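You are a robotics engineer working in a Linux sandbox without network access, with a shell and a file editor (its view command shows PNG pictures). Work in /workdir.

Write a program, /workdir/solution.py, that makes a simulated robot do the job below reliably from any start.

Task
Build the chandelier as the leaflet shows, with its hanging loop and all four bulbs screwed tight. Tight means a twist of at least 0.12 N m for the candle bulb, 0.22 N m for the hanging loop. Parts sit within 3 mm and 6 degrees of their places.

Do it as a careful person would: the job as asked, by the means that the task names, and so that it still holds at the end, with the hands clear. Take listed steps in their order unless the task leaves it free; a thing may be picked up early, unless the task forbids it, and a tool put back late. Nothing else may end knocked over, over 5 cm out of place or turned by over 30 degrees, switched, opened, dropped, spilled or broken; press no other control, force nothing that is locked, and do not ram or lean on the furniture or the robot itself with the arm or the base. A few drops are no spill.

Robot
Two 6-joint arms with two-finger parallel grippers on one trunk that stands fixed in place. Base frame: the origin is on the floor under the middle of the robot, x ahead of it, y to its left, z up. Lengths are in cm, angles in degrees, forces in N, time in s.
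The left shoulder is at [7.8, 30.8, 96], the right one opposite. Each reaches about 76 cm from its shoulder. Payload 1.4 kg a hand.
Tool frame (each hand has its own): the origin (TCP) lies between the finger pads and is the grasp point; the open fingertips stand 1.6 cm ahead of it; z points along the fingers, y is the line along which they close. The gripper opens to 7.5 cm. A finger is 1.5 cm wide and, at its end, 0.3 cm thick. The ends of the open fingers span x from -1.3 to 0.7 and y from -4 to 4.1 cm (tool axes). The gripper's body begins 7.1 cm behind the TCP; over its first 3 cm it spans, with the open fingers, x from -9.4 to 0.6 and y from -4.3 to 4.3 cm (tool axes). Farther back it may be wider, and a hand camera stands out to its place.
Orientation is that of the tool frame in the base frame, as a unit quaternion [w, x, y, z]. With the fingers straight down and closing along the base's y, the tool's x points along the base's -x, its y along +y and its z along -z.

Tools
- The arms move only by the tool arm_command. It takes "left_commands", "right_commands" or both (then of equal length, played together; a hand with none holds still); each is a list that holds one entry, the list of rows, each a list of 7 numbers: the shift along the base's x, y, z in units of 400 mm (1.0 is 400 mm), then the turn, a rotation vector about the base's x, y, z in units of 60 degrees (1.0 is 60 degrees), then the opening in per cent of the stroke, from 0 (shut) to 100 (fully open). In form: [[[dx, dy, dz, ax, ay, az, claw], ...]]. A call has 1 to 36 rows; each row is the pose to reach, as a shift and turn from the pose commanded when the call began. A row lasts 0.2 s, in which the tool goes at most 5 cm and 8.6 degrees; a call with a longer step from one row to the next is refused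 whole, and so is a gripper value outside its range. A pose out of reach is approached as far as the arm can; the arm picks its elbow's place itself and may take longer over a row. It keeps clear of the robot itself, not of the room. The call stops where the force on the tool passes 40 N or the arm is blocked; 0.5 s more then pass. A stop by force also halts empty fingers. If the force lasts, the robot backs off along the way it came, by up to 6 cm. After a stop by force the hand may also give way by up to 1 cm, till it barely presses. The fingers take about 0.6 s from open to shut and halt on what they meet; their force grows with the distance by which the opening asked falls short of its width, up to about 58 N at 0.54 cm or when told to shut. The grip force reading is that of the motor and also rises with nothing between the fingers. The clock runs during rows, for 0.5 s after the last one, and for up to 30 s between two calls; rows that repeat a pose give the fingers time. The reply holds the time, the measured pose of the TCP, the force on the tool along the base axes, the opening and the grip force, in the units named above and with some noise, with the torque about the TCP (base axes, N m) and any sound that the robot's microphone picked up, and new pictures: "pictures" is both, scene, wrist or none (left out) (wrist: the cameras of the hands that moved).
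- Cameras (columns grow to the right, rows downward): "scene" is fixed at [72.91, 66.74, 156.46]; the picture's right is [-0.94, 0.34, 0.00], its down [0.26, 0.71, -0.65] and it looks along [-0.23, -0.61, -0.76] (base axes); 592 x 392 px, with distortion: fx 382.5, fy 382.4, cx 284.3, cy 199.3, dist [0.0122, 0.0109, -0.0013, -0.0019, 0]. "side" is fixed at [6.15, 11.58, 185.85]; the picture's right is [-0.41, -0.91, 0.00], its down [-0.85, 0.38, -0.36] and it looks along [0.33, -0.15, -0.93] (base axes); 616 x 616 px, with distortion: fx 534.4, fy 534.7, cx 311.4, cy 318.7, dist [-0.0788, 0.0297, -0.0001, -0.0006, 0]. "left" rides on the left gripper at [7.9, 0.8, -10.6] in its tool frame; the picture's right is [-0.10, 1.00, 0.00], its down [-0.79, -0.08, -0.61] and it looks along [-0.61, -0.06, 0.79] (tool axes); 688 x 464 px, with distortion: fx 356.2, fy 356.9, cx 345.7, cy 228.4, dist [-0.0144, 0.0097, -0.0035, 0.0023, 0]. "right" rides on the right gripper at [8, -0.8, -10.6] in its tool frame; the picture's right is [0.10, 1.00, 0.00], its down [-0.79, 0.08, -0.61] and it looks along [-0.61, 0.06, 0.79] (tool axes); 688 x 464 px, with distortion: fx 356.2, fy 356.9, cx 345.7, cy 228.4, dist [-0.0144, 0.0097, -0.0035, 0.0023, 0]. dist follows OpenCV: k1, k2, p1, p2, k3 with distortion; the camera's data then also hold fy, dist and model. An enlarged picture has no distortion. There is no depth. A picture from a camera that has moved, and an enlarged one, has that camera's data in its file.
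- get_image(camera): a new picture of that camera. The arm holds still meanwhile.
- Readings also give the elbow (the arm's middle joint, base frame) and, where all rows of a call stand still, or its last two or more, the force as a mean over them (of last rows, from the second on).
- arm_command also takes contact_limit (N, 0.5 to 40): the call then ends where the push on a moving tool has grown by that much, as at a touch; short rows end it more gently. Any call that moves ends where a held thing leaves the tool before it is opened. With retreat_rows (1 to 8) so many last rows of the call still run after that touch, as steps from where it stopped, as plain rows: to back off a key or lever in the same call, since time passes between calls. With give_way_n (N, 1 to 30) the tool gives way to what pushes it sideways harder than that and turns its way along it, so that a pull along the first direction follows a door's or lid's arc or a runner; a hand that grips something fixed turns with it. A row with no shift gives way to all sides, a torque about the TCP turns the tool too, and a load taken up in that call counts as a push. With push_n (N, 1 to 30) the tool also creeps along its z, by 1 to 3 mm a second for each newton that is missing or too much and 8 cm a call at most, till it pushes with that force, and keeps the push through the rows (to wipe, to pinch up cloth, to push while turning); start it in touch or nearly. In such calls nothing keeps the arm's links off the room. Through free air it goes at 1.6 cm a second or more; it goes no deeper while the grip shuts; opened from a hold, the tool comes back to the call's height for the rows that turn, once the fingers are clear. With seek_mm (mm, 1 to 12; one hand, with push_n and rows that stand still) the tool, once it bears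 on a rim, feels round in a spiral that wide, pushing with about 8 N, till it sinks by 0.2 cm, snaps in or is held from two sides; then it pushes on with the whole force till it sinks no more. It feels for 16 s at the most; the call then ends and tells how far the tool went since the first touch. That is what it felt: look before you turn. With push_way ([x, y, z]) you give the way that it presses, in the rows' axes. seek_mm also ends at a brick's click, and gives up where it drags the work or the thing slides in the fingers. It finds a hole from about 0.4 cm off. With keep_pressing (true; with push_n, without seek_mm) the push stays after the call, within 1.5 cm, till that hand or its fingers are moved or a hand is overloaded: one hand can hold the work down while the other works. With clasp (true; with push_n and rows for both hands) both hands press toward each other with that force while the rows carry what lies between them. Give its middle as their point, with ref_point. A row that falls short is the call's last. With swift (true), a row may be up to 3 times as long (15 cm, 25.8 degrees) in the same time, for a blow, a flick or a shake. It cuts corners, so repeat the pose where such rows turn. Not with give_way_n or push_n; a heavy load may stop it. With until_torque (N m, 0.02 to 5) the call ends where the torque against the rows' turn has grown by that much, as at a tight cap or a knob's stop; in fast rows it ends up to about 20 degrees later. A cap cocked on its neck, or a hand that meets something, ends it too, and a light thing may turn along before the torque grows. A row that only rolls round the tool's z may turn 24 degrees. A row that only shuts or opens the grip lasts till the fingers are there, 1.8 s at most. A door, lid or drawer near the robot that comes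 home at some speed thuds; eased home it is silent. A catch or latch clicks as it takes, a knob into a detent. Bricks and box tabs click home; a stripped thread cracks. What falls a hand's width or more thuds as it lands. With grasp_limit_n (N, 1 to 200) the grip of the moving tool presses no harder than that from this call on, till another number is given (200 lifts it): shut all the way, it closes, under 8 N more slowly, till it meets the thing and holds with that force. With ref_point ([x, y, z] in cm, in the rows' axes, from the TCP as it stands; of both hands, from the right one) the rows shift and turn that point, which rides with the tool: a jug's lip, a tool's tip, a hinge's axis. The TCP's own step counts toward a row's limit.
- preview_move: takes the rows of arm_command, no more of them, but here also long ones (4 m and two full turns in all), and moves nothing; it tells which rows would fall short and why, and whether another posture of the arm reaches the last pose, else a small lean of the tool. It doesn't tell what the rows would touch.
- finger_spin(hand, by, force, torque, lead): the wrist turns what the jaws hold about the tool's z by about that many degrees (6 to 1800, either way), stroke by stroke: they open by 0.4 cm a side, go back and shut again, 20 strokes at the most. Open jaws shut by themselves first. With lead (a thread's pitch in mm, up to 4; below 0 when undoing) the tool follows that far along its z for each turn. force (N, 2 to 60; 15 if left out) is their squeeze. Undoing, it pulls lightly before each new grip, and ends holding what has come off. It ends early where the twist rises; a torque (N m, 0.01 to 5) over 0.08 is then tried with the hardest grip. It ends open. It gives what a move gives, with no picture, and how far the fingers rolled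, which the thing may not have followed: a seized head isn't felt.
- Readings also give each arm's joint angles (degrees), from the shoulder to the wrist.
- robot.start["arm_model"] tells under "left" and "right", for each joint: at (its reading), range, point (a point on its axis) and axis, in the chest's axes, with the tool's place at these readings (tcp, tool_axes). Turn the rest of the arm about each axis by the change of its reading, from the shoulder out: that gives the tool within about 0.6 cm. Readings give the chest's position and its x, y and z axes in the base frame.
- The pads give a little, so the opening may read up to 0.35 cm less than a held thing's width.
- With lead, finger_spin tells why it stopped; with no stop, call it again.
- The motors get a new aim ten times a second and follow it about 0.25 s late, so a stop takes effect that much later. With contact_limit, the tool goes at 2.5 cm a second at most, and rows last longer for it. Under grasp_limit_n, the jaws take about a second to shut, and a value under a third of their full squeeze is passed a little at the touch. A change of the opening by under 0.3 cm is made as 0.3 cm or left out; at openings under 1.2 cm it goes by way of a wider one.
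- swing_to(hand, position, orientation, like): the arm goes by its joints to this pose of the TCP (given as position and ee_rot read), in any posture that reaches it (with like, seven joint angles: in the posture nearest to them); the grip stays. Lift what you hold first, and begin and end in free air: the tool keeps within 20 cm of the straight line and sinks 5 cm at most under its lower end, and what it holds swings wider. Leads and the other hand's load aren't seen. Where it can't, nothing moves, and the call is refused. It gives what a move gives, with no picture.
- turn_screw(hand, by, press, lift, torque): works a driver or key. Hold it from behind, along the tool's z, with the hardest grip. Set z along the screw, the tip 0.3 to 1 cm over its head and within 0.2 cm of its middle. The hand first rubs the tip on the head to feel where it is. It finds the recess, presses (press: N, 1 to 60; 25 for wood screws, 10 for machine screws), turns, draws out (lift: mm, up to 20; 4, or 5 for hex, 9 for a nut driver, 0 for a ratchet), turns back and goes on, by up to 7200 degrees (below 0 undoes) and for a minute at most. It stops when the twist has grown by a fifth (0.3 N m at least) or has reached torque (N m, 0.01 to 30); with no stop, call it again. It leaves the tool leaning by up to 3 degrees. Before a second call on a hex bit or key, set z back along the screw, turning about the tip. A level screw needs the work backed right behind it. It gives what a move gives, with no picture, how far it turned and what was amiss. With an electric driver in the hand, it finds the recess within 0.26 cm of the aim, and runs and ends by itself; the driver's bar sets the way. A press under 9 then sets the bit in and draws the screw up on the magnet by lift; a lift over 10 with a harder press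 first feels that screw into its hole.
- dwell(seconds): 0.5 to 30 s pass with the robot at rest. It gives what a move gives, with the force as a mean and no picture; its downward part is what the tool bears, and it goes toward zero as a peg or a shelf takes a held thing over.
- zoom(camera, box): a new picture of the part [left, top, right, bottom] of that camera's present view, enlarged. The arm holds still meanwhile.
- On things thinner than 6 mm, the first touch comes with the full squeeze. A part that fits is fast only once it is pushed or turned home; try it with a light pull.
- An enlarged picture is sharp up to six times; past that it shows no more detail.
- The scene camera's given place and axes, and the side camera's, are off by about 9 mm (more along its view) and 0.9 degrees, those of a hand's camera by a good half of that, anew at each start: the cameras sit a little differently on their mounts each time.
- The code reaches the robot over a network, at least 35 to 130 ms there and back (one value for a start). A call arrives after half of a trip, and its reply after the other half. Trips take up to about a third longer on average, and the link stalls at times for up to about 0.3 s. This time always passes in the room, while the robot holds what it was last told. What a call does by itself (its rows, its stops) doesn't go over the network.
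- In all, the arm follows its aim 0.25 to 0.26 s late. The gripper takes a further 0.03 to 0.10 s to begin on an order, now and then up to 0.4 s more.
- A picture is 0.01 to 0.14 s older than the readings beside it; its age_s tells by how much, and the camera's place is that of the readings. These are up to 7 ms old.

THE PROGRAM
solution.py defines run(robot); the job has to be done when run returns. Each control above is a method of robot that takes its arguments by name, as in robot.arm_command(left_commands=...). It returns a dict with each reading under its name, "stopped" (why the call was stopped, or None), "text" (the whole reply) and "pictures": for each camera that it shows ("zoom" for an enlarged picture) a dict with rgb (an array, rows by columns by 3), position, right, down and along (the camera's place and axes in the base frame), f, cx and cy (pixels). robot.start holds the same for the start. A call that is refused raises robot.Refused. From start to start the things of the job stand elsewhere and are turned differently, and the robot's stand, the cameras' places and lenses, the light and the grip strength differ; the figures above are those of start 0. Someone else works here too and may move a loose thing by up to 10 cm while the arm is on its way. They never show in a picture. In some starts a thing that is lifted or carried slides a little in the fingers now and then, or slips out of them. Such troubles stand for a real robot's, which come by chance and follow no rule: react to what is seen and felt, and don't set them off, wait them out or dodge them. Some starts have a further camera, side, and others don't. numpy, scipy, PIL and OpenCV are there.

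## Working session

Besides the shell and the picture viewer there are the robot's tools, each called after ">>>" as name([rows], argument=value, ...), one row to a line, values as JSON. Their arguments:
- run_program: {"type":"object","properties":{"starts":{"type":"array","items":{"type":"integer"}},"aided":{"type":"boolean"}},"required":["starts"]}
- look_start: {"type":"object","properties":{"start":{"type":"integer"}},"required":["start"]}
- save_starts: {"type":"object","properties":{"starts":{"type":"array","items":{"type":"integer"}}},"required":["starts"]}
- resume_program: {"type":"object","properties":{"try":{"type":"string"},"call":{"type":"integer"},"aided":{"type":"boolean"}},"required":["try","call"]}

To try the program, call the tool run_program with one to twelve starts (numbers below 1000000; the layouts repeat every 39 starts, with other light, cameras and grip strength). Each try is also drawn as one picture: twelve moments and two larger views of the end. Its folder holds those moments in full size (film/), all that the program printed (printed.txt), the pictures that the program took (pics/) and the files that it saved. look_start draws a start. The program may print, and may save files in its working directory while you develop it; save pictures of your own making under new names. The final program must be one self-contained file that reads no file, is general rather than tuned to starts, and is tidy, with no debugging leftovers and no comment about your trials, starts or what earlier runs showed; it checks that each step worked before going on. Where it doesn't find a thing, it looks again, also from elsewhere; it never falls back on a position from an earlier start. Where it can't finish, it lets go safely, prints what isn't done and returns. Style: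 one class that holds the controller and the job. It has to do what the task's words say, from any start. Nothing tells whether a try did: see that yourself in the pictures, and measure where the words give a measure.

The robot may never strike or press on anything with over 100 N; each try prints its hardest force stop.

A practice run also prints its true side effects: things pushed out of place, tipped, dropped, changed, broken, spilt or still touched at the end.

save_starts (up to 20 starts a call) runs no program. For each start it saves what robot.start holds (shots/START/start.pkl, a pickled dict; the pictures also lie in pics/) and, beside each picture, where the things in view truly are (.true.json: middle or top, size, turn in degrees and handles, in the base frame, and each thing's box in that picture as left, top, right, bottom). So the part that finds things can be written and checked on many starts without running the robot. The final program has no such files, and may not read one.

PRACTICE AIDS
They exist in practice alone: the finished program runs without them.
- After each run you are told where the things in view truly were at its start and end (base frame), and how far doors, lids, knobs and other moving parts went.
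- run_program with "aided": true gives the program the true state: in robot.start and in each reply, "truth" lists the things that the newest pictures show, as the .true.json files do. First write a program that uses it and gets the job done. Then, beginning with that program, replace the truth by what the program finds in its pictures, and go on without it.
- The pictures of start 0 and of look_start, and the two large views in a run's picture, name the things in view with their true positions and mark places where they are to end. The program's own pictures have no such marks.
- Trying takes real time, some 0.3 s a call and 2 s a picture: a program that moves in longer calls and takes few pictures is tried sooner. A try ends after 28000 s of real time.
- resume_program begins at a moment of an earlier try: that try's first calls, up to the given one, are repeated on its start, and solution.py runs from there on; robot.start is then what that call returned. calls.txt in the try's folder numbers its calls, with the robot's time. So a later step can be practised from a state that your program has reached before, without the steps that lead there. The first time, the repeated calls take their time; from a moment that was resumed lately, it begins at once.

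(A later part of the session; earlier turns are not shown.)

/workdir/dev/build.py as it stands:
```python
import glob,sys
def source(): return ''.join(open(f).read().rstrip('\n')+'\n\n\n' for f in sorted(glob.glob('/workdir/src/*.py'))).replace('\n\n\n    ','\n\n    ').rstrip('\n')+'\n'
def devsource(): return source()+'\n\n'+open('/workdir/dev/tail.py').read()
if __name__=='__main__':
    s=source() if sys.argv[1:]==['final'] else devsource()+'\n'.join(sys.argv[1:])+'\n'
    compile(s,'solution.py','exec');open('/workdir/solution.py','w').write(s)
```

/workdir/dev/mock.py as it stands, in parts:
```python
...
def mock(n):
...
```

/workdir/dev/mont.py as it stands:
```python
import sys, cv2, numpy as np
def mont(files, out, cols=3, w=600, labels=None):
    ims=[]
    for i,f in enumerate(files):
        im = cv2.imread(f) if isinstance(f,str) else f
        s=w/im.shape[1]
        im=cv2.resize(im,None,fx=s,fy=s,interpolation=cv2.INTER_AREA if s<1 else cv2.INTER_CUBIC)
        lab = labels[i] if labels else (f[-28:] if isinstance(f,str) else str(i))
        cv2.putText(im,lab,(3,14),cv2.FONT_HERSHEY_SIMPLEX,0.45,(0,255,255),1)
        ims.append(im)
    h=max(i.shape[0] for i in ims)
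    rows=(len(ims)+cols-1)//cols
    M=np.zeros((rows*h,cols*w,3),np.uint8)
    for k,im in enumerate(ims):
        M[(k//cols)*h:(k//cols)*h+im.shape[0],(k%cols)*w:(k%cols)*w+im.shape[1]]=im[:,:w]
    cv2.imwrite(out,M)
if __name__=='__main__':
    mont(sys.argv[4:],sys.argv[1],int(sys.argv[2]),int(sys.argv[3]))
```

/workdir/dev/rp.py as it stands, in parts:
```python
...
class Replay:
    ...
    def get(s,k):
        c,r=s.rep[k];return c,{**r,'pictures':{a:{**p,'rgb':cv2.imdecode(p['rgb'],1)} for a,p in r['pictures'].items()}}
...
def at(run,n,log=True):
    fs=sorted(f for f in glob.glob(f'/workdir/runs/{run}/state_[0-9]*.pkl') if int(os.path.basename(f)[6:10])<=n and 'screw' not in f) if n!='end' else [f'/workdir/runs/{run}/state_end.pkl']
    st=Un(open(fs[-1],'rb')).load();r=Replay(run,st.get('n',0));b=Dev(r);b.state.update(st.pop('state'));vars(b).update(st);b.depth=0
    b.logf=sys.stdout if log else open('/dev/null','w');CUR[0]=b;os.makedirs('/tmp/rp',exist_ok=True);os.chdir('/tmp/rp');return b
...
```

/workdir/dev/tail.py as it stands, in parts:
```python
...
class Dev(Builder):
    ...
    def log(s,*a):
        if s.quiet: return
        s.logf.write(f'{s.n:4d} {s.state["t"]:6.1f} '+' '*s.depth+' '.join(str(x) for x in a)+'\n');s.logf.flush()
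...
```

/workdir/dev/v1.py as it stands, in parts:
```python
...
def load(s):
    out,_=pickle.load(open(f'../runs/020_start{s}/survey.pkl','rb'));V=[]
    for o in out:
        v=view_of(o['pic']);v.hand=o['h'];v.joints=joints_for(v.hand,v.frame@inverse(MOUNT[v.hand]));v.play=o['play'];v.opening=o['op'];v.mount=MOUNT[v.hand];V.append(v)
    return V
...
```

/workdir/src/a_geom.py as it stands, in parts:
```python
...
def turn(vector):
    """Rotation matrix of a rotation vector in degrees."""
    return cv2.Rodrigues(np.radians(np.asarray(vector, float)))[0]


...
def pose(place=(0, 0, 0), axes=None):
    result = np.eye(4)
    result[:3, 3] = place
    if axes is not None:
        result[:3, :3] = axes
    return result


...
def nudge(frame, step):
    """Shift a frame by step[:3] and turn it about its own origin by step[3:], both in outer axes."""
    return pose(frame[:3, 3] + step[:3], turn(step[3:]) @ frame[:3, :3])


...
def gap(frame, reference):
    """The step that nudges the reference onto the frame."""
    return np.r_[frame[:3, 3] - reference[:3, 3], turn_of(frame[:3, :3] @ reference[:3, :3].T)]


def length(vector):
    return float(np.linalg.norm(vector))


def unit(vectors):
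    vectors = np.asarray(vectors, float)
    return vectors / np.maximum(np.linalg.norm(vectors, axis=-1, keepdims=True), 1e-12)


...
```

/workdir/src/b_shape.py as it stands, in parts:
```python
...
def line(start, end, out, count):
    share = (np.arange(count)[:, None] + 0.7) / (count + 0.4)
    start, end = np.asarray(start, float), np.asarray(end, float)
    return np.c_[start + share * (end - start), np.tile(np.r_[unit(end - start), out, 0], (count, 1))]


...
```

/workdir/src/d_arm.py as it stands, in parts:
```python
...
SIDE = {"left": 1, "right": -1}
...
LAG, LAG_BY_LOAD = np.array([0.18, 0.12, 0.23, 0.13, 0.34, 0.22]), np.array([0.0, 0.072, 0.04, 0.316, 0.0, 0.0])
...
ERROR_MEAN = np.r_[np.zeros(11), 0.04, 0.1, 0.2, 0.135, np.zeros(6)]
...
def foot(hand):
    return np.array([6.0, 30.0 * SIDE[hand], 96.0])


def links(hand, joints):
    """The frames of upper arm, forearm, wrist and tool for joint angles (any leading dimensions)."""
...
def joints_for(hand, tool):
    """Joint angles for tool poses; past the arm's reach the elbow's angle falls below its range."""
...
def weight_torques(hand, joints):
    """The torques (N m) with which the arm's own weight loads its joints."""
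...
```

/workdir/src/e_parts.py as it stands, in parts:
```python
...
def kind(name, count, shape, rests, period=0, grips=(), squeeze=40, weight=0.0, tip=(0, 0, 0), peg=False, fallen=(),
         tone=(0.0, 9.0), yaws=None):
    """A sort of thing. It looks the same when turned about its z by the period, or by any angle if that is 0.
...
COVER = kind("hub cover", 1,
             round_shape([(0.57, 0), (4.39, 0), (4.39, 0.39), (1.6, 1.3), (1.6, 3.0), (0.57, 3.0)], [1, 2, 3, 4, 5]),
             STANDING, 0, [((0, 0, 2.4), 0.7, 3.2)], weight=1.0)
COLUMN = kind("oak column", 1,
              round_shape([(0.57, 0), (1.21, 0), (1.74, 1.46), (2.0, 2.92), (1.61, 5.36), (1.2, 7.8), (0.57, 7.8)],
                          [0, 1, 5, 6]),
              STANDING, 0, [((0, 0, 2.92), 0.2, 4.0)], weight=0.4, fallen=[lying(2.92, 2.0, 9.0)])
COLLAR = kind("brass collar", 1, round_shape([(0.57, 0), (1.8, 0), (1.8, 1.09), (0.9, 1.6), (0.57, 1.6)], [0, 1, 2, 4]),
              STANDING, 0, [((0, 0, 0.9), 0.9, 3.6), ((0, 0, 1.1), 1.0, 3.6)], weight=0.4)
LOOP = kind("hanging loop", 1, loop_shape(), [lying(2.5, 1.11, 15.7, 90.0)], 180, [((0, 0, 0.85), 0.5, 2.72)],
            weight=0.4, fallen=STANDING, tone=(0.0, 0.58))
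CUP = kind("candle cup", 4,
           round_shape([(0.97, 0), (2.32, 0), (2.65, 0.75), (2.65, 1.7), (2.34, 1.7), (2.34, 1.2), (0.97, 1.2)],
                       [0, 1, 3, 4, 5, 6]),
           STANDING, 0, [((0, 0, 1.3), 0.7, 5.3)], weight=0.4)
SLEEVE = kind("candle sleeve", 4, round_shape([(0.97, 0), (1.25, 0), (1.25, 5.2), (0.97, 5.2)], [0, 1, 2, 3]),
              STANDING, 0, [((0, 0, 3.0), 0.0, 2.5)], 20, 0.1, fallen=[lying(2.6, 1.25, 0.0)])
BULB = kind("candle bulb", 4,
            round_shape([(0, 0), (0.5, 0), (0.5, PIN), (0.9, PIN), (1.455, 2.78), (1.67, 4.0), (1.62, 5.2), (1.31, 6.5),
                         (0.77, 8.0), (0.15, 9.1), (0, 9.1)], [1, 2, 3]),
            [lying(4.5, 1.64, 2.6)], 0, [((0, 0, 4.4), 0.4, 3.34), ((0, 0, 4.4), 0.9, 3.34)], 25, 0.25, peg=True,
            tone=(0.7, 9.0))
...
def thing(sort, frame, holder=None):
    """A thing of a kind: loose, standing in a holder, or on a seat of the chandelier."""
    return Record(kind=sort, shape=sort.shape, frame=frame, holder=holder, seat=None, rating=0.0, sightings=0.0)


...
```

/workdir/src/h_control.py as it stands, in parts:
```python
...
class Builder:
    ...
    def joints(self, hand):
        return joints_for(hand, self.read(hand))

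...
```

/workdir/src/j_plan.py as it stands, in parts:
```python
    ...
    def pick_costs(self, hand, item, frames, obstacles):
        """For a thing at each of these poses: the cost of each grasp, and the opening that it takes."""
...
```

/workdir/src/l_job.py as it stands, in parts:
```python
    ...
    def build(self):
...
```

```bash
cd /workdir; sed -n '265,268p' runs/025_start1/calls.txt | cut -c1-600; cd dev; python - <<'E'
from rp import *
b=at('025_start1',263,False)
c,r=b.robot.get(267);print(r['text']);print({k:v for k,v in r.items() if k not in('text','pictures')}.keys())
E
```

```text
265 519.9 s get_image
266 521.1 s arm_command
267 522.5 s arm_command
268 523.5 s arm_command
t: 522.5
left_position: [17.36, 41.27, 104.23]
left_ee_rot: [0.2, -0.374, 0.902, 0.088]
left_force: [-0.3, -0.3, -0.7]
left_torque: [-0.01, -0.04, 0.04]
left_opening: 2.98
left_grasp_force: 0.1
left_joint angles: [-43.9, -35.4, 0.0, 115.0, 75.2, 91.0, 0.9]
left_elbow: [-3.61, 20.8, 117.5]
right_position: [72.79, -37.34, 77.3]
right_ee_rot: [0.409, 0.223, 0.879, -0.097]
right_force: [-0.2, 0.6, 3.1]
right_torque: [0.0, 0.07, -0.08]
right_opening: 4.67
right_grasp_force: 0.4
right_joint angles: [-2.8, 78.8, 0.0, 35.6, 18.6, 108.7, 17.6]
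right_elbow: [33.89, -31.4, 101.1]
right joints allow a turn about the tool's z of: [100.0, -130.0]
chest position: [-0.01, 0.01, 96.0]
chest axes: [[1.0, 0.0, 0.0002], [0.0, 1.0, -0.0001], [-0.0002, 0.0001, 1.0]]
dict_keys(['stopped', 't', 'left_position', 'left_ee_rot', 'left_force', 'left_torque', 'left_opening', 'left_grasp_force', 'left_joint angles', 'left_elbow', 'right_position', 'right_ee_rot', 'right_force', 'right_torque', 'right_opening', 'right_grasp_force', 'right_joint angles', 'right_elbow', "right joints allow a turn about the tool's z of", 'chest position', 'chest axes'])
```

```bash
cd /workdir/dev; cp -r ../src ../src_025; cat > lag4.py <<'E'
"replay a run and note commands and results of all follow calls"
from rp import *
run=sys.argv[1];out=[]
_f=Dev.follow
def f(s,hand,path,force=None,*a,**k):
    arm=s.arms[hand];q0=s.joints(hand);c0=joints_for(hand,arm.aimed);sent=[];_s=s.send
    def send(h,tools,**o): sent.append(np.array(tools));return _s(h,tools,**o)
    s.send=send
    try: return _f(s,hand,path,force,*a,**k)
    finally:
        del s.send
        out.append(dict(n=s.n,hand=hand,q0=q0,c0=c0,path=np.array(path),cmd=joints_for(hand,sent[0]),q=s.joints(hand),force=force,sides=arm.sides.copy(),item=arm.item and arm.item.kind.name,held=arm.held if arm.item else None,F=s.state[hand+'_force'],T=s.state[hand+'_torque']))
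Dev.follow=f;Dev.log=lambda *a:None
overlay=lambda v,t:v.rgb
dump_state=lambda *a:None
b=at(run,45,False)
try: b.build()
except BaseException as e: print(run,repr(e)[:100])
print(run,b.n,len(out));pickle.dump(out,open(f'/tmp/follow_{run}.pkl','wb'))
E
(for s in 0 1 2 3; do python lag4.py 025_start$s; done) > /tmp/l1.txt 2>&1 &
(for s in 5 8 9 13; do python lag4.py 025_start$s; done) > /tmp/l2.txt 2>&1; wait; cat /tmp/l1.txt /tmp/l2.txt | grep -v Setback
```

```text
025_start0 error("OpenCV(4.12.0) /io/opencv/modules/imgproc/src/imgwarp.cpp:1713: error: (-215:Assertion failed
025_start0 287 154
025_start1 RuntimeError('dev abort')
025_start1 271 147
025_start2 RuntimeError('dev abort')
025_start2 392 215
025_start3 error("OpenCV(4.12.0) /io/opencv/modules/imgproc/src/imgwarp.cpp:1713: error: (-215:Assertion failed
025_start3 535 298
025_start5 RuntimeError('dev abort')
025_start5 337 178
025_start8 RuntimeError('dev abort')
025_start8 326 169
025_start9 RuntimeError('dev abort')
025_start9 381 206
025_start13 RuntimeError('dev abort')
025_start13 363 191
```

```bash
cd /workdir/dev; cat > lag5.py <<'E'
from rp import *
import matplotlib;matplotlib.use('Agg');import matplotlib.pyplot as plt
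S=[0,1,2,3,5,8,9,13]
R=[]
for s in S:
    for r in pickle.load(open(f'/tmp/follow_025_start{s}.pkl','rb')):
        r['s']=s;R.append(r)
pickle.dump(R,open('/tmp/R.pkl','wb'))
F=[r for r in R if r['force'] is None and not r['item']]
print(len(F))
fig,ax=plt.subplots(2,3,figsize=(15,8))
for j,a in enumerate(ax.ravel()):
    for s in S:
        X=[(abs(weight_torques(r['hand'],r['q'])[j if j in(1,2,3) else 1]),(r['cmd'][-1]-r['q'])[j],r['sides'][j]) for r in F if r['s']==s and abs(r['q'][j]-r['q0'][j])>0.5]
        X=np.array(X);a.scatter(X[:,0],X[:,1],s=7,label=str(s))
    a.set_title(f'j{j+1}');a.grid()
plt.tight_layout();plt.savefig('/tmp/m.png',dpi=80)
E
python lag5.py
```

```text
Traceback (most recent call last):
  File "/workdir/dev/lag5.py", line 2, in <module>
    import matplotlib;matplotlib.use('Agg');import matplotlib.pyplot as plt
    ^^^^^^^^^^^^^^^^^
ModuleNotFoundError: No module named 'matplotlib'
```

```bash
cd /workdir/dev; cat > plot.py <<'E'
import numpy as np,cv2
COL=[(200,0,0),(0,150,0),(0,0,220),(0,150,200),(180,0,180),(150,150,0),(0,0,0),(120,120,120),(255,120,120),(60,220,60),(120,120,255),(0,80,120)]
def panel(series,title='',w=480,h=340,lim=None):
    im=np.full((h,w,3),255,np.uint8);A=np.vstack([s for s in series if len(s)])
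    lo,hi=(np.percentile(A,0.3,0),np.percentile(A,99.7,0)) if lim is None else map(np.array,lim);d=hi-lo+1e-9;lo=lo-0.05*d;d=d*1.1
    P=lambda p:(int(30+(p[0]-lo[0])/d[0]*(w-35)),int(h-18-(p[1]-lo[1])/d[1]*(h-22)))
    for k in(0,1):
        st=min((m*10.**e for e in range(-3,4) for m in(1,2,5)),key=lambda s:abs(np.log(d[k]/s/7)))
        for v in np.arange(np.ceil(lo[k]/st)*st,lo[k]+d[k],st):
            a,b=lo.copy(),lo+d;a[k]=b[k]=v;cv2.line(im,P(a),P(b),(225,225,225) if abs(v)>1e-9 else (120,120,120),1)
            cv2.putText(im,f'{v:.3g}' if abs(v)>1e-9 else '0',(P(a)[0]-8,h-4) if k==0 else (0,P(a)[1]+4),0,0.36,(0,0,0),1,cv2.LINE_AA)
    for s,c in zip(series,COL*5):
        for p in s: cv2.circle(im,P(p),2,c,-1,cv2.LINE_AA)
    cv2.putText(im,title,(36,14),0,0.5,(0,0,0),1,cv2.LINE_AA);return im
def show(ps,cols=3,f='/tmp/m.png'):
    ps=ps+[np.full_like(ps[0],255)]*(-len(ps)%cols);cv2.imwrite(f,np.vstack([np.hstack(ps[i:i+cols]) for i in range(0,len(ps),cols)]))
E
cat > lag5.py <<'E'
from rp import *
from plot import *
S=[0,1,2,3,5,8,9,13]
R=[]
for s in S:
    for r in pickle.load(open(f'/tmp/follow_025_start{s}.pkl','rb')):
        r['s']=s;R.append(r)
pickle.dump(R,open('/tmp/R.pkl','wb'))
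F=[r for r in R if r['force'] is None and not r['item']]
print(len(F));ps=[]
for j in range(6):
    ps.append(panel([np.array([(weight_torques(r['hand'],r['q'])[j if j in(1,2,3) else 1],(r['cmd'][-1]-r['q'])[j]) for r in F if r['s']==s and abs(r['q'][j]-r['q0'][j])>0.5]) for s in S],f'j{j+1}'))
show(ps)
E
python lag5.py
```

```text
818
```

View /tmp/m.png

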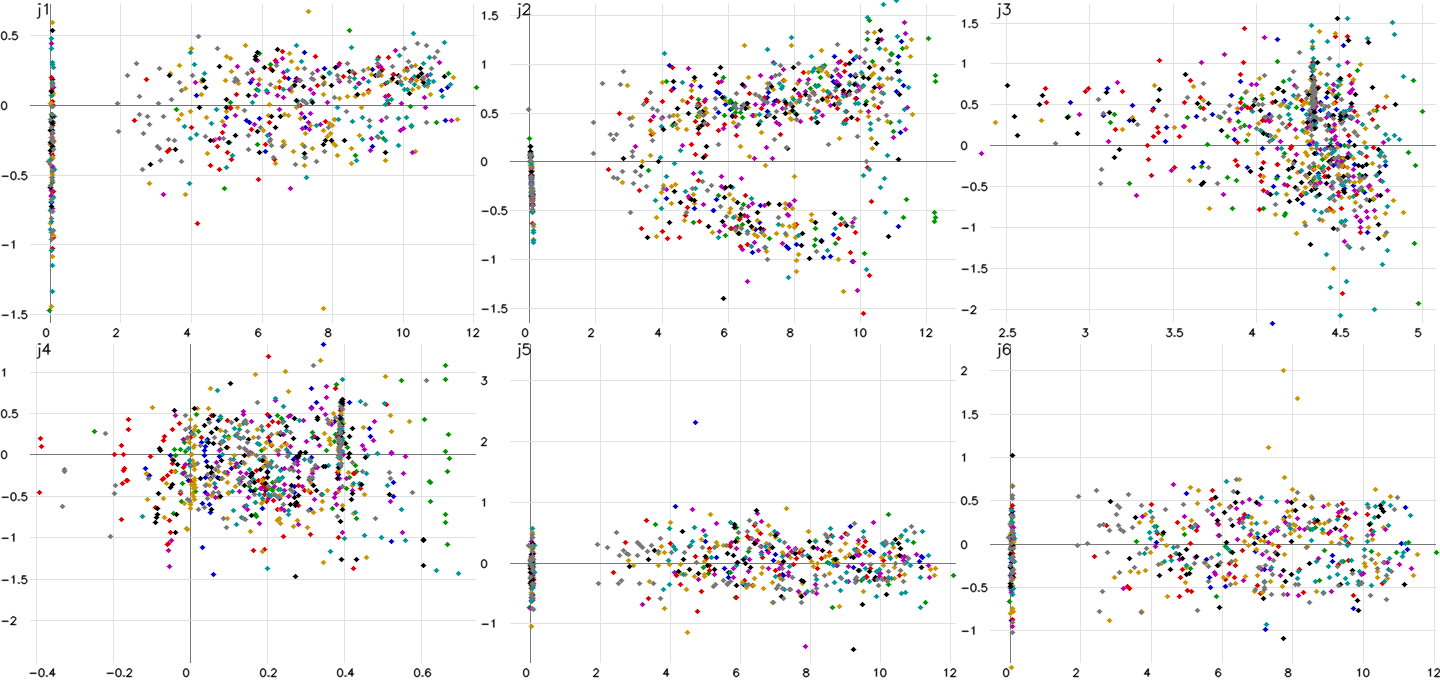

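```bash
cd /workdir/dev; cat > lag6.py <<'E'
from rp import *
from plot import *
S=[0,1,2,3,5,8,9,13]
R=pickle.load(open('/tmp/R.pkl','rb'));ps=[]
for s in S:
    for h in SIDE:
        true=None
        for r in R:
            if r['s']==s and r['hand']==h:
                a0,a1=links(h,r['c0'])[3],links(h,r['cmd'][-1])[3]
                if true is None: true=a0
                r['off']=gap(true,a0);r['t0']=joints_for(h,true)
                true=nudge(true,gap(a1,a0));r['t1']=joints_for(h,true)
for s in (0,3,9):
  for h in SIDE:
    ps.append(panel([np.array([(r['n'],r['off'][k]) for r in R if r['s']==s and r['hand']==h]) for k in range(6)],f'{s} {h}'))
show(ps);pickle.dump(R,open('/tmp/R2.pkl','wb'))
E
python lag6.py
```

```text
(no output)
```

View /tmp/m.png

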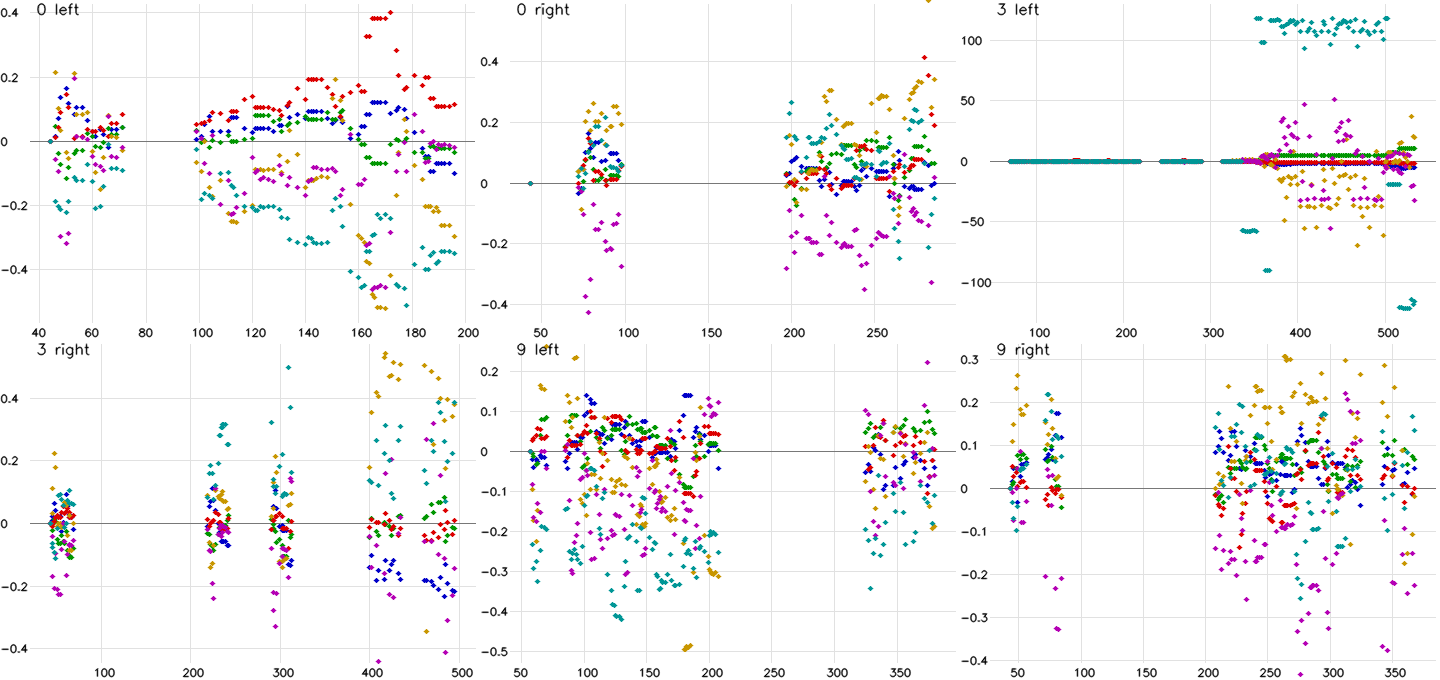

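```bash
cd /workdir/dev; cat > lag7.py <<'E'
from rp import *
from plot import *
S=[0,1,2,3,5,8,9,13]
R=pickle.load(open('/tmp/R2.pkl','rb'));ps=[]
lim={1:190,3:330,5:255}
F=[r for r in R if r['force'] is None and not r['item'] and r['n']<lim.get(r['s'],999) and np.abs(r['off']).max()<1]
for r in F:
    c=np.vstack([r['c0'],r['cmd']]);r['v']=c[-1]-c[-2];r['v2']=c[-1]-c[max(-len(c),-4)];r['w']=weight_torques(r['hand'],r['q']);r['lag']=r['t1']-r['q']
for j in range(6):
    ps.append(panel([np.array([(np.sign(r['v'][j])*np.sqrt(abs(r['v'][j])),r['lag'][j]) for r in F if r['s']==s and abs(r['q'][j]-r['q0'][j])>0.2]) for s in S],f'j{j+1} lag vs sqrt last step'))
for j in (1,2,3):
    ps.append(panel([np.array([(r['w'][j],r['lag'][j]) for r in F if r['s']==s and abs(r['q'][j]-r['q0'][j])>0.2 and abs(r['v'][j])>0.15]) for s in S],f'j{j+1} lag vs load'))
show(ps)
E
python lag7.py
```

```text
(no output)
```

View /tmp/m.png

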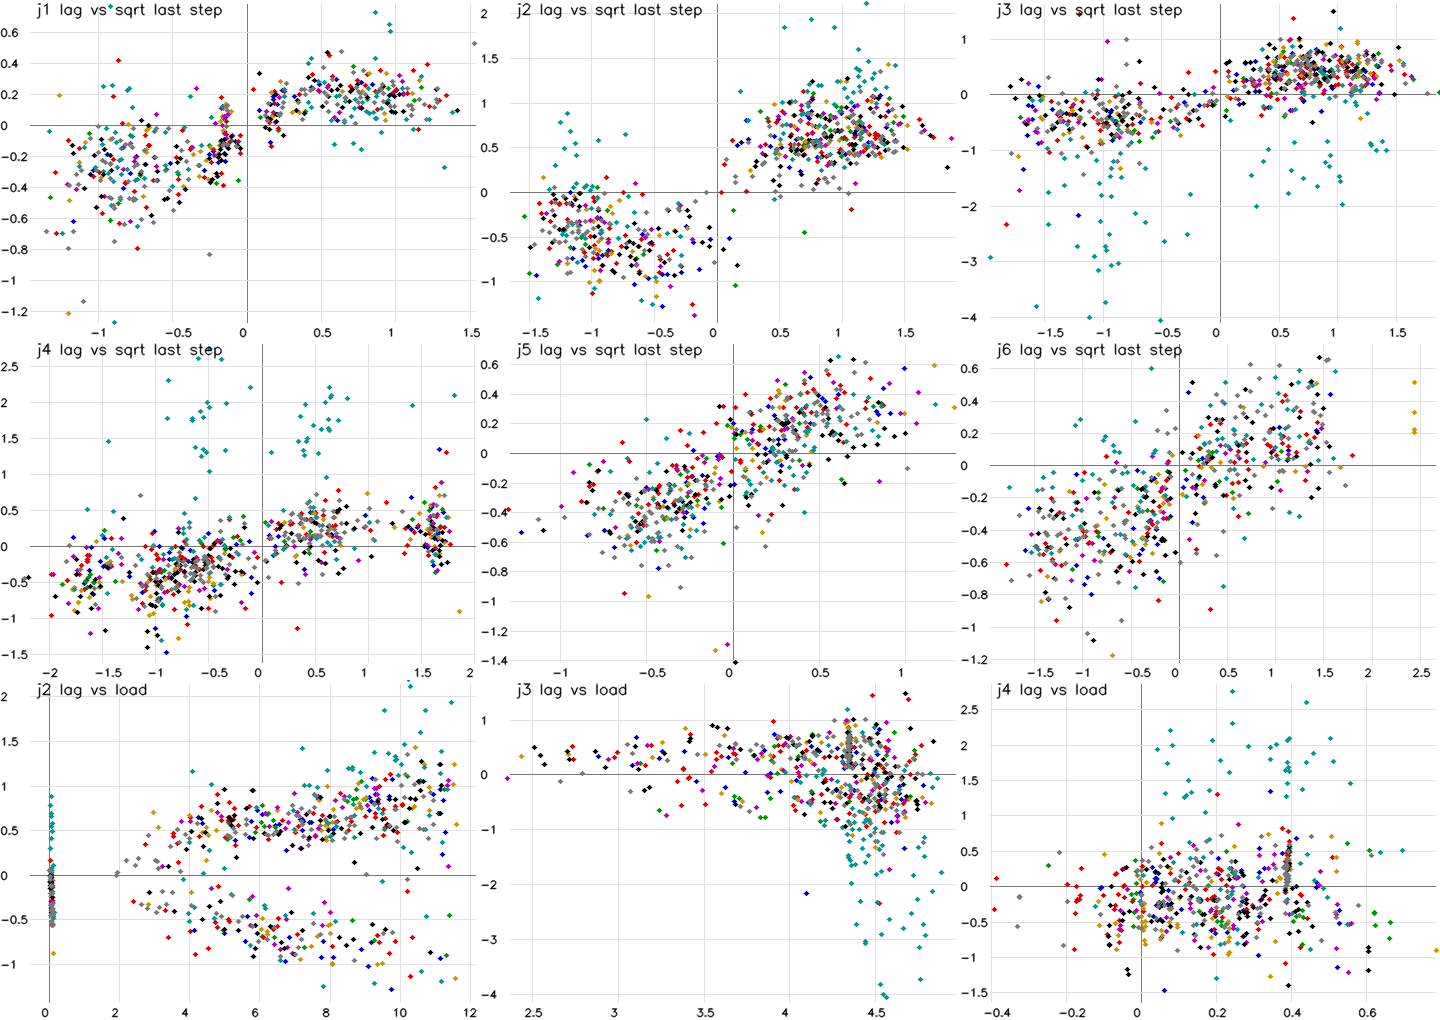

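```bash
cd /workdir/dev; cat > lag8.py <<'E'
from rp import *
from plot import *
S=[0,1,2,3,5,8,9,13]
R=pickle.load(open('/tmp/R2.pkl','rb'));ps=[]
lim={1:190,3:330,5:255,8:165}
F=[r for r in R if r['force'] is None and not r['item'] and r['n']<lim.get(r['s'],999) and np.abs(r['off']).max()<1]
for r in F:
    c=np.vstack([r['c0'],r['cmd']]);r['v']=c[-1]-c[-2];r['w']=weight_torques(r['hand'],r['q']);r['lag']=r['t1']-r['q']
    T=links(r['hand'],r['q'])[3]
    r['J']=np.array([(joints_for(r['hand'],nudge(T,1e-2*e))-r['q'])/1e-2 for e in np.eye(6)]).T
    p=np.vstack([r['q0'],r['path']]);r['ok']=(np.abs(p[-1]-p[max(-len(p),-3)])>0.3)&(np.sign(p[-1]-p[max(-len(p),-3)])==r['sides'])
out={}
for s in S:
  for h in SIDE:
    A=[];y=[];tag=[]
    for r in F:
        if r['s']==s and r['hand']==h:
            for j in range(6):
                if r['ok'][j]:
                    base=(LAG+LAG_BY_LOAD*np.abs(r['w']))[j]*r['sides'][j]
                    A.append(np.r_[np.eye(6)[j]*base,r['J'][j,:3]]);y.append(r['lag'][j]);tag.append((j,r))
    if len(y)<80: continue
    A,y=np.array(A),np.array(y);w=np.ones(len(y))
    for it in range(5):
        x=np.linalg.lstsq(A*w[:,None],y*w,rcond=None)[0];e=y-A@x;w=1/np.sqrt(1+(e/0.3)**2)
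    J=np.array([t[0] for t in tag])
    print(s,h[0],len(y),'gain',x[:6],'off',x[6:],'rms',np.array([1.48*np.median(np.abs(e[J==j])) for j in range(6)]))
    for (j,r),ee,a in zip(tag,e,A): out.setdefault((j,s),[]).append((r['w'][j] if j in(1,2,3) else r['q'][j],ee+a[:6]@x[:6],r['v'][j],ee))
show([panel([np.array(out.get((j,s),np.zeros((0,4))))[:,:2] for s in S],f'j{j+1}') for j in range(6)]+[panel([np.array(out.get((j,s),np.zeros((0,4))))[:,2:] for s in S],f'j{j+1} res vs v') for j in range(3)])
E
python lag8.py
```

```text
0 l 96 gain [1.35 1.13 0.93 1.4  1.12 1.82] off [0.02 0.06 0.04] rms [0.09 0.14 0.22 0.22 0.17 0.13]
0 r 128 gain [1.24 0.99 1.   1.7  1.2  1.51] off [-0.   -0.05 -0.03] rms [0.13 0.2  0.26 0.29 0.17 0.25]
2 l 225 gain [1.5  1.05 0.98 1.48 0.78 1.47] off [0.02 0.04 0.03] rms [0.14 0.15 0.21 0.21 0.1  0.19]
2 r 183 gain [1.28 0.9  1.09 1.39 1.04 1.11] off [ 0.   -0.05 -0.04] rms [0.12 0.18 0.23 0.16 0.16 0.22]
3 l 146 gain [0.68 0.98 1.29 2.25 0.83 1.75] off [ 0.05  0.03 -0.09] rms [0.23 0.22 0.3  0.27 0.2  0.19]
3 r 92 gain [1.28 1.03 1.1  2.26 1.34 0.79] off [-0.02 -0.04 -0.04] rms [0.18 0.1  0.23 0.24 0.23 0.2 ]
5 l 87 gain [1.66 0.9  0.94 1.6  1.25 0.6 ] off [ 0.06  0.03 -0.06] rms [0.24 0.17 0.28 0.26 0.15 0.17]
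5 r 120 gain [1.28 0.91 1.11 1.18 0.87 1.41] off [ 0.07 -0.06 -0.05] rms [0.15 0.19 0.27 0.29 0.1  0.25]
9 l 215 gain [1.24 0.94 1.23 1.22 0.87 1.5 ] off [-0.01  0.07 -0.05] rms [0.06 0.21 0.24 0.25 0.21 0.27]
9 r 217 gain [1.17 0.84 0.82 1.63 0.75 1.23] off [-0.   -0.   -0.08] rms [0.07 0.18 0.19 0.29 0.21 0.12]
13 l 296 gain [0.99 0.99 1.03 1.35 1.2  1.45] off [-0.06  0.01 -0.04] rms [0.12 0.17 0.15 0.23 0.19 0.23]
13 r 349 gain [1.53 0.95 1.09 1.29 1.   1.55] off [ 0.01 -0.05  0.02] rms [0.1  0.19 0.29 0.21 0.17 0.19]
```

View /tmp/m.png

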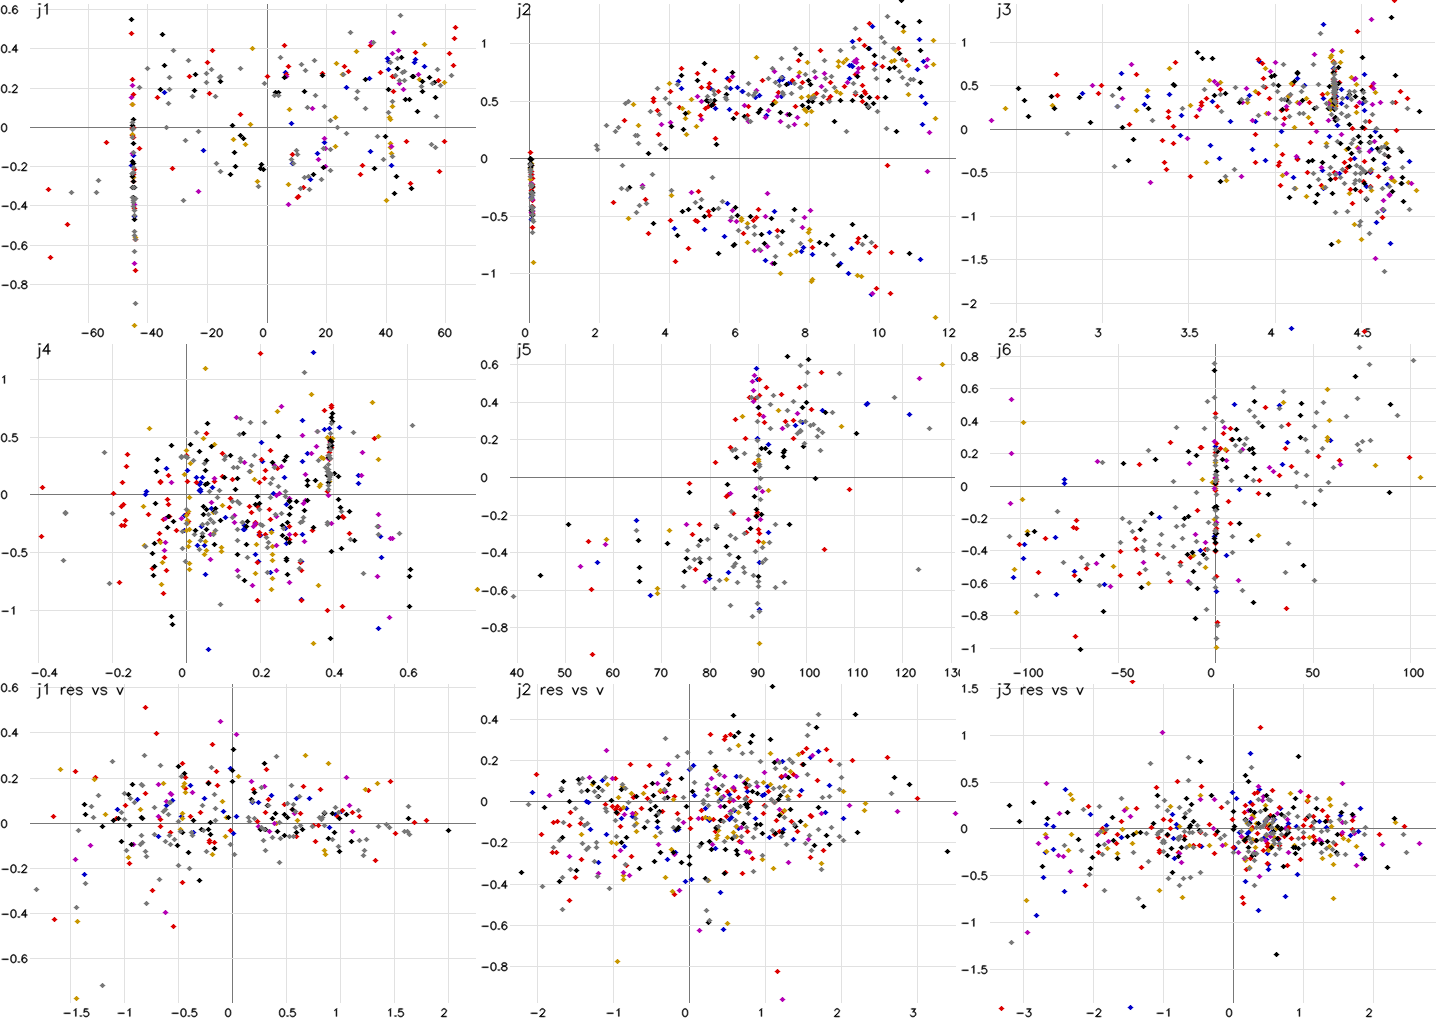

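```bash
cd /workdir/dev; cat > lag9.py <<'E'
from rp import *
from plot import *
R=pickle.load(open('/tmp/R2.pkl','rb'));ps=[]
lim={1:190,3:330,5:255,8:165}
F=[r for r in R if r['force'] is None and r['n']<lim.get(r['s'],999) and np.abs(r['off']).max()<1.5]
for r in F:
    h=r['hand'];T,G,T0=links(h,r['q'])[3],links(h,r['path'][-1])[3],links(h,r['q0'])[3]
    o=unit((T[:3,3]-foot(h))*(1,1,0));B=np.array([o,np.cross(Z,o),Z]);m=gap(T,G)
    r['miss']=B@m[:3];r['raw']=B@(m-r['off'])[:3];d=G[:3,3]-T0[:3,3];r['r']=length((T[:3,3]-foot(h))[:2])
    r['cat']=('travel' if len(r['path'])>6 else 'small' if length(d)<0.5 else 'down' if d[2]<0 else 'up')+' '+('arm' if r['item']=='arm' else 'item' if r['item'] else '')
for c in sorted({r['cat'] for r in F}):
    M=np.array([r['miss'] for r in F if r['cat']==c]);W=np.array([r['raw'] for r in F if r['cat']==c])
    print(f'{c:12s}',len(M),'mean',M.mean(0),'sd',M.std(0),' raw mean',W.mean(0),'sd',W.std(0))
cats=['travel ','down ','up ','small ']
show([panel([np.array([(r['r'],r[key][k]) for r in F if r['cat'].startswith(c)]) for c in cats],f'{key} {k}',lim=((20,-.8),(70,.8))) for key in('miss','raw') for k in range(3)])
E
python lag9.py
```

```text
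down         166 mean [-0.07 -0.01 -0.  ] sd [0.09 0.08 0.16]  raw mean [-0.12  0.   -0.03] sd [0.08 0.09 0.15]
down arm     77 mean [-0.02  0.01  0.02] sd [0.1  0.07 0.16]  raw mean [-0.09 -0.   -0.08] sd [0.12 0.08 0.15]
down item    52 mean [-0.05 -0.03  0.01] sd [0.09 0.08 0.11]  raw mean [-0.1  -0.03 -0.02] sd [0.1  0.07 0.1 ]
small        9 mean [-0.07  0.05 -0.07] sd [0.09 0.06 0.13]  raw mean [-0.18  0.02 -0.18] sd [0.12 0.05 0.12]
small arm    33 mean [-0.07 -0.02 -0.01] sd [0.1  0.07 0.16]  raw mean [-0.16 -0.02 -0.08] sd [0.11 0.09 0.17]
small item   6 mean [-0.01  0.03  0.06] sd [0.07 0.05 0.07]  raw mean [-0.07  0.06  0.  ] sd [0.04 0.08 0.06]
travel       308 mean [-0.   -0.    0.02] sd [0.11 0.08 0.12]  raw mean [-0.02  0.   -0.02] sd [0.1  0.08 0.1 ]
travel arm   34 mean [-0.05  0.07 -0.1 ] sd [0.15 0.08 0.18]  raw mean [-0.11  0.03 -0.17] sd [0.16 0.08 0.18]
travel item  42 mean [-0.03 -0.04 -0.02] sd [0.1  0.11 0.14]  raw mean [-0.07 -0.01 -0.05] sd [0.09 0.08 0.12]
up           93 mean [ 0.05  0.03 -0.07] sd [0.17 0.13 0.55]  raw mean [-0.03  0.02 -0.13] sd [0.16 0.12 0.56]
up arm       66 mean [ 0.04  0.   -0.08] sd [0.09 0.05 0.14]  raw mean [-0.07  0.01 -0.16] sd [0.11 0.08 0.16]
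up item      51 mean [ 0.06 -0.    0.01] sd [0.09 0.08 0.08]  raw mean [-0.03  0.   -0.02] sd [0.08 0.1  0.06]
```

View /tmp/m.png

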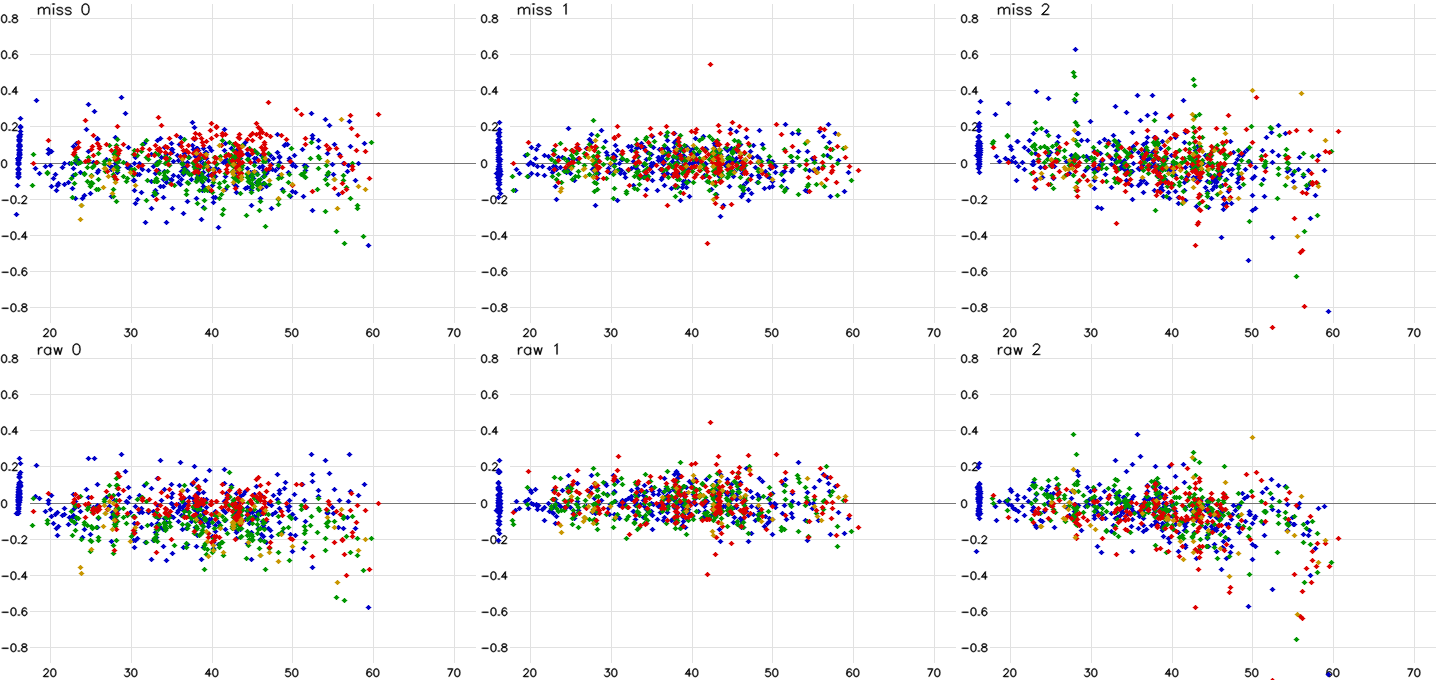

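```bash
cd /workdir/dev; cat > lag10.py <<'E'
from rp import *
R=pickle.load(open('/tmp/R2.pkl','rb'))
for r in R:
    h=r['hand'];T,G,T0=links(h,r['q'])[3],links(h,r['path'][-1])[3],links(h,r['q0'])[3]
    o=unit((T[:3,3]-foot(h))*(1,1,0));B=np.array([o,np.cross(Z,o),Z]);m=gap(T,G);rr=length((T[:3,3]-foot(h))[:2])
    if r['force'] is None and r['q'][2]<45 and (np.abs(r['off']).max()<1.5 or r['s']==1):
        c=np.vstack([r['c0'],r['cmd']])
        print(r['s'],r['n'],h[0],(r['item'] or '-')[-4:],len(r['path']),f'r{rr:.0f}','q',r['q'][1:4].round(0),'dq',(r['q']-r['q0'])[1:4].round(1),'sides',r['sides'][1:4].astype(int),'lag',(r['t1']-r['q'])[1:4].round(1),'bel',(r['cmd'][-1]-r['q'])[1:4].round(1),'miss',(B@m[:3])[::2],'w',weight_torques(h,r['q'])[1].round(1))
E
python lag10.py | sed -E 's/ +/ /g; s/\[ /[/g; s/ \]/]/g; s/([ [-])0\./\1./g' | awk 'NR%2==0 || $1==1' | head -70
```

```text
1 85 r - 26 r53 q [48. 42. 64.] dq [21.5 -74.9 64.3] sides [1 1 1] lag [.6 .8 .1] bel [.6 .9 .1] miss [.08 .04] w 10.2
1 146 l arm 25 r58 q [60. 41. 54.] dq [50.6 -71.4 24.9] sides [1 1 -1] lag [.8 -1. .3] bel [.1 .5 -.9] miss [-.1 -.18] w 11.2
1 162 l - 4 r58 q [59. 42. 52.] dq [-1. -9. 9.6] sides [1 -1 1] lag [.7 -.4 .3] bel [1. -.7 .8] miss [.15 .01] w 11.1
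1 165 r - 32 r59 q [64. 31. 70.] dq [99.3 -84.6 -5.1] sides [1 -1 -1] lag [1. -.5 .1] bel [1.2 -.9 .4] miss [.11 -.04] w 11.3
1 167 r - 3 r59 q [66. 37. 64.] dq [2. 6.4 -6.2] sides [1 1 -1] lag [-.4 .2 -.5] bel [-.4 . -.4] miss [-.41 -1.55] w 11.4
1 168 r - 1 r59 q [65. 41. 60.] dq [-1.8 3.6 -3.5] sides [-1 1 -1] lag [-.9 . -.5] bel [-.6 -. -.4] miss [-.15 .12] w 11.3
1 170 r arm 3 r59 q [65. 30. 70.] dq [.8 -11.3 9.9] sides [1 -1 1] lag [1.9 -3.9 1.9] bel [1.9 -3.4 1.9] miss [.06 .06] w 11.3
1 264 r - 27 r67 q [72. 40. 21.] dq [59.2 -50. -36.2] sides [1 1 -1] lag [2.7 -5.9 4.4] bel [1.3 -1.2 .9] miss [-.14 -.51] w 12.1
1 266 r - 2 r68 q [77. 34. 20.] dq [5.8 -5.6 -1.] sides [1 -1 -1] lag [2.8 -6.6 4.7] bel [.8 -.2 .2] miss [.21 .09] w 12.3
1 267 r - 4 r67 q [79. 36. 19.] dq [1.4 1.3 -1.8] sides [1 1 -1] lag [2.2 -5.1 4.1] bel [.9 -.1 .] miss [-.12 -.39] w 12.3
1 268 r - 1 r67 q [78. 34. 20.] dq [-.6 -1.7 1.8] sides [-1 -1 1] lag [1.3 -5.6 3.7] bel [-.6 .8 -1.1] miss [.15 .98] w 12.3
1 269 r - 3 r67 q [76. 32. 25.] dq [-2.6 -1.4 4.3] sides [-1 -1 1] lag [3.4 -11.7 7.3] bel [-.5 -1.9 1.1] miss [-.18 -.29] w 12.2
1 270 r - 1 r68 q [75. 31. 26.] dq [-.6 -1.9 1.6] sides [-1 -1 1] lag [3.9 -10.7 6.9] bel [-.6 .4 -.] miss [.26 .94] w 12.2
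2 173 l - 4 r52 q [56. 44. 67.] dq [.2 -9.3 9.9] sides [1 -1 1] lag [.8 -2.3 1.3] bel [.6 -1.8 1.2] miss [-.16 -.91] w 10.7
3 270 l llar 4 r57 q [66. 42. 48.] dq [-2.8 -5.1 7.3] sides [-1 -1 1] lag [-1.1 -.7 .2] bel [-1.1 -.3 .5] miss [.26 .18] w 11.5
3 477 r - 20 r52 q [53. 43. 65.] dq [87.8 -72.1 -10.3] sides [1 -1 -1] lag [.3 .5 -.7] bel [.8 -.5 -.4] miss [-.11 -.11] w 10.6
5 131 l - 4 r56 q [62. 40. 59.] dq [-. -9.2 9.9] sides [1 -1 1] lag [.4 -1.7 .9] bel [.1 -.4 .5] miss [-.01 -.8] w 11.2
5 209 r llar 4 r55 q [65. 44. 54.] dq [-3.2 -4.3 7.2] sides [-1 -1 1] lag [-1. -.6 .1] bel [-.8 -.8 .5] miss [.08 .17] w 11.4
8 114 l - 4 r61 q [63. 33. 50.] dq [.5 -12.1 10.9] sides [1 -1 1] lag [1.9 -2.9 2.1] bel [.8 .1 .6] miss [.27 .17] w 11.5
8 123 r arm 6 r58 q [64. 28. 74.] dq [1.5 -20.7 19.3] sides [1 -1 1] lag [-.2 .2 -.8] bel [-.2 .6 -.6] miss [.07 -.11] w 11.2
8 210 l - 21 r55 q [55. 39. 60.] dq [90.6 -76. -15.5] sides [1 -1 -1] lag [.7 .1 -.4] bel [.1 1.3 -1.] miss [.22 .1] w 10.8
8 255 r - 24 r58 q [59. 42. 49.] dq [93.5 -72.9 -25.5] sides [1 -1 -1] lag [1.4 -2.7 1.9] bel [.8 -.2 -.2] miss [.1 .05] w 11.2
13 157 l arm 24 r56 q [57. 44. 58.] dq [63.9 -82.1 17.] sides [1 -1 1] lag [.4 -.5 .] bel [.1 .1 -.4] miss [.05 .03] w 11.0
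13 240 r - 20 r50 q [52. 44. 71.] dq [24.1 -47.4 15.8] sides [1 -1 1] lag [1. -1.2 .7] bel [.7 -.4 .2] miss [-. -.18] w 10.4
13 256 r - 17 r50 q [59. 38. 73.] dq [94. -76.7 -1.9] sides [1 -1 -1] lag [.9 -.6 .] bel [1. -.6 .] miss [.01 .01] w 10.9
```

```bash
cd /workdir; python dev/mont.py /tmp/m.png 2 688 runs/025_start1/v0265_sight_loose.jpg runs/025_start1/v0271_sight_loose.jpg; cd dev; python - <<'E'
from rp import *
r=pickle.load(open('/tmp/map1.pkl','rb')) and None
import mock
b=mock.mock(1)
for sort in (CUP,COLLAR,COVER,SLEEVE,COLUMN,LOOP,BULB):
    out=[]
    for d in np.arange(60,76,1.):
        c=[]
        for yaw in ([0] if sort.rests[0][2,2]>.9 else [0,45,90,135,180]):
            t=thing(sort,pose([6+d,-30,74],turn(Z*yaw))@sort.rests[0]);b.arms['right'].errors=ERROR_MEAN
            c.append(b.pick_costs('right',t,t.frame,[])[0].min())
        out.append(max(c))
    print(sort.name,np.array(out).round(1))
E
```

```text
candle cup [1.3 1.4 1.4 1.5 1.7 1.7 1.8 2.3 inf inf inf inf inf inf inf inf]
brass collar [1.4 1.5 1.6 1.7 1.9 1.9 2.  2.3 inf inf inf inf inf inf inf inf]
hub cover [0.8 0.8 0.9 1.  1.1 1.2 1.3 1.9 1.9 2.1 3.3 inf inf inf inf inf]
candle sleeve [0.8 0.8 0.9 1.1 1.1 1.2 1.5 1.8 1.9 2.4 inf inf inf inf inf inf]
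oak column [0.8 0.8 0.9 1.1 1.1 1.2 1.5 1.8 1.9 2.4 inf inf inf inf inf inf]
hanging loop [10.8 10.8 10.8 10.8 12.6 12.6  inf  inf  inf  inf  inf  inf  inf  inf  inf  inf]
candle bulb [10.3 10.3 10.5 10.6 11.1 11.8  inf  inf  inf  inf  inf  inf  inf  inf  inf  inf]
```

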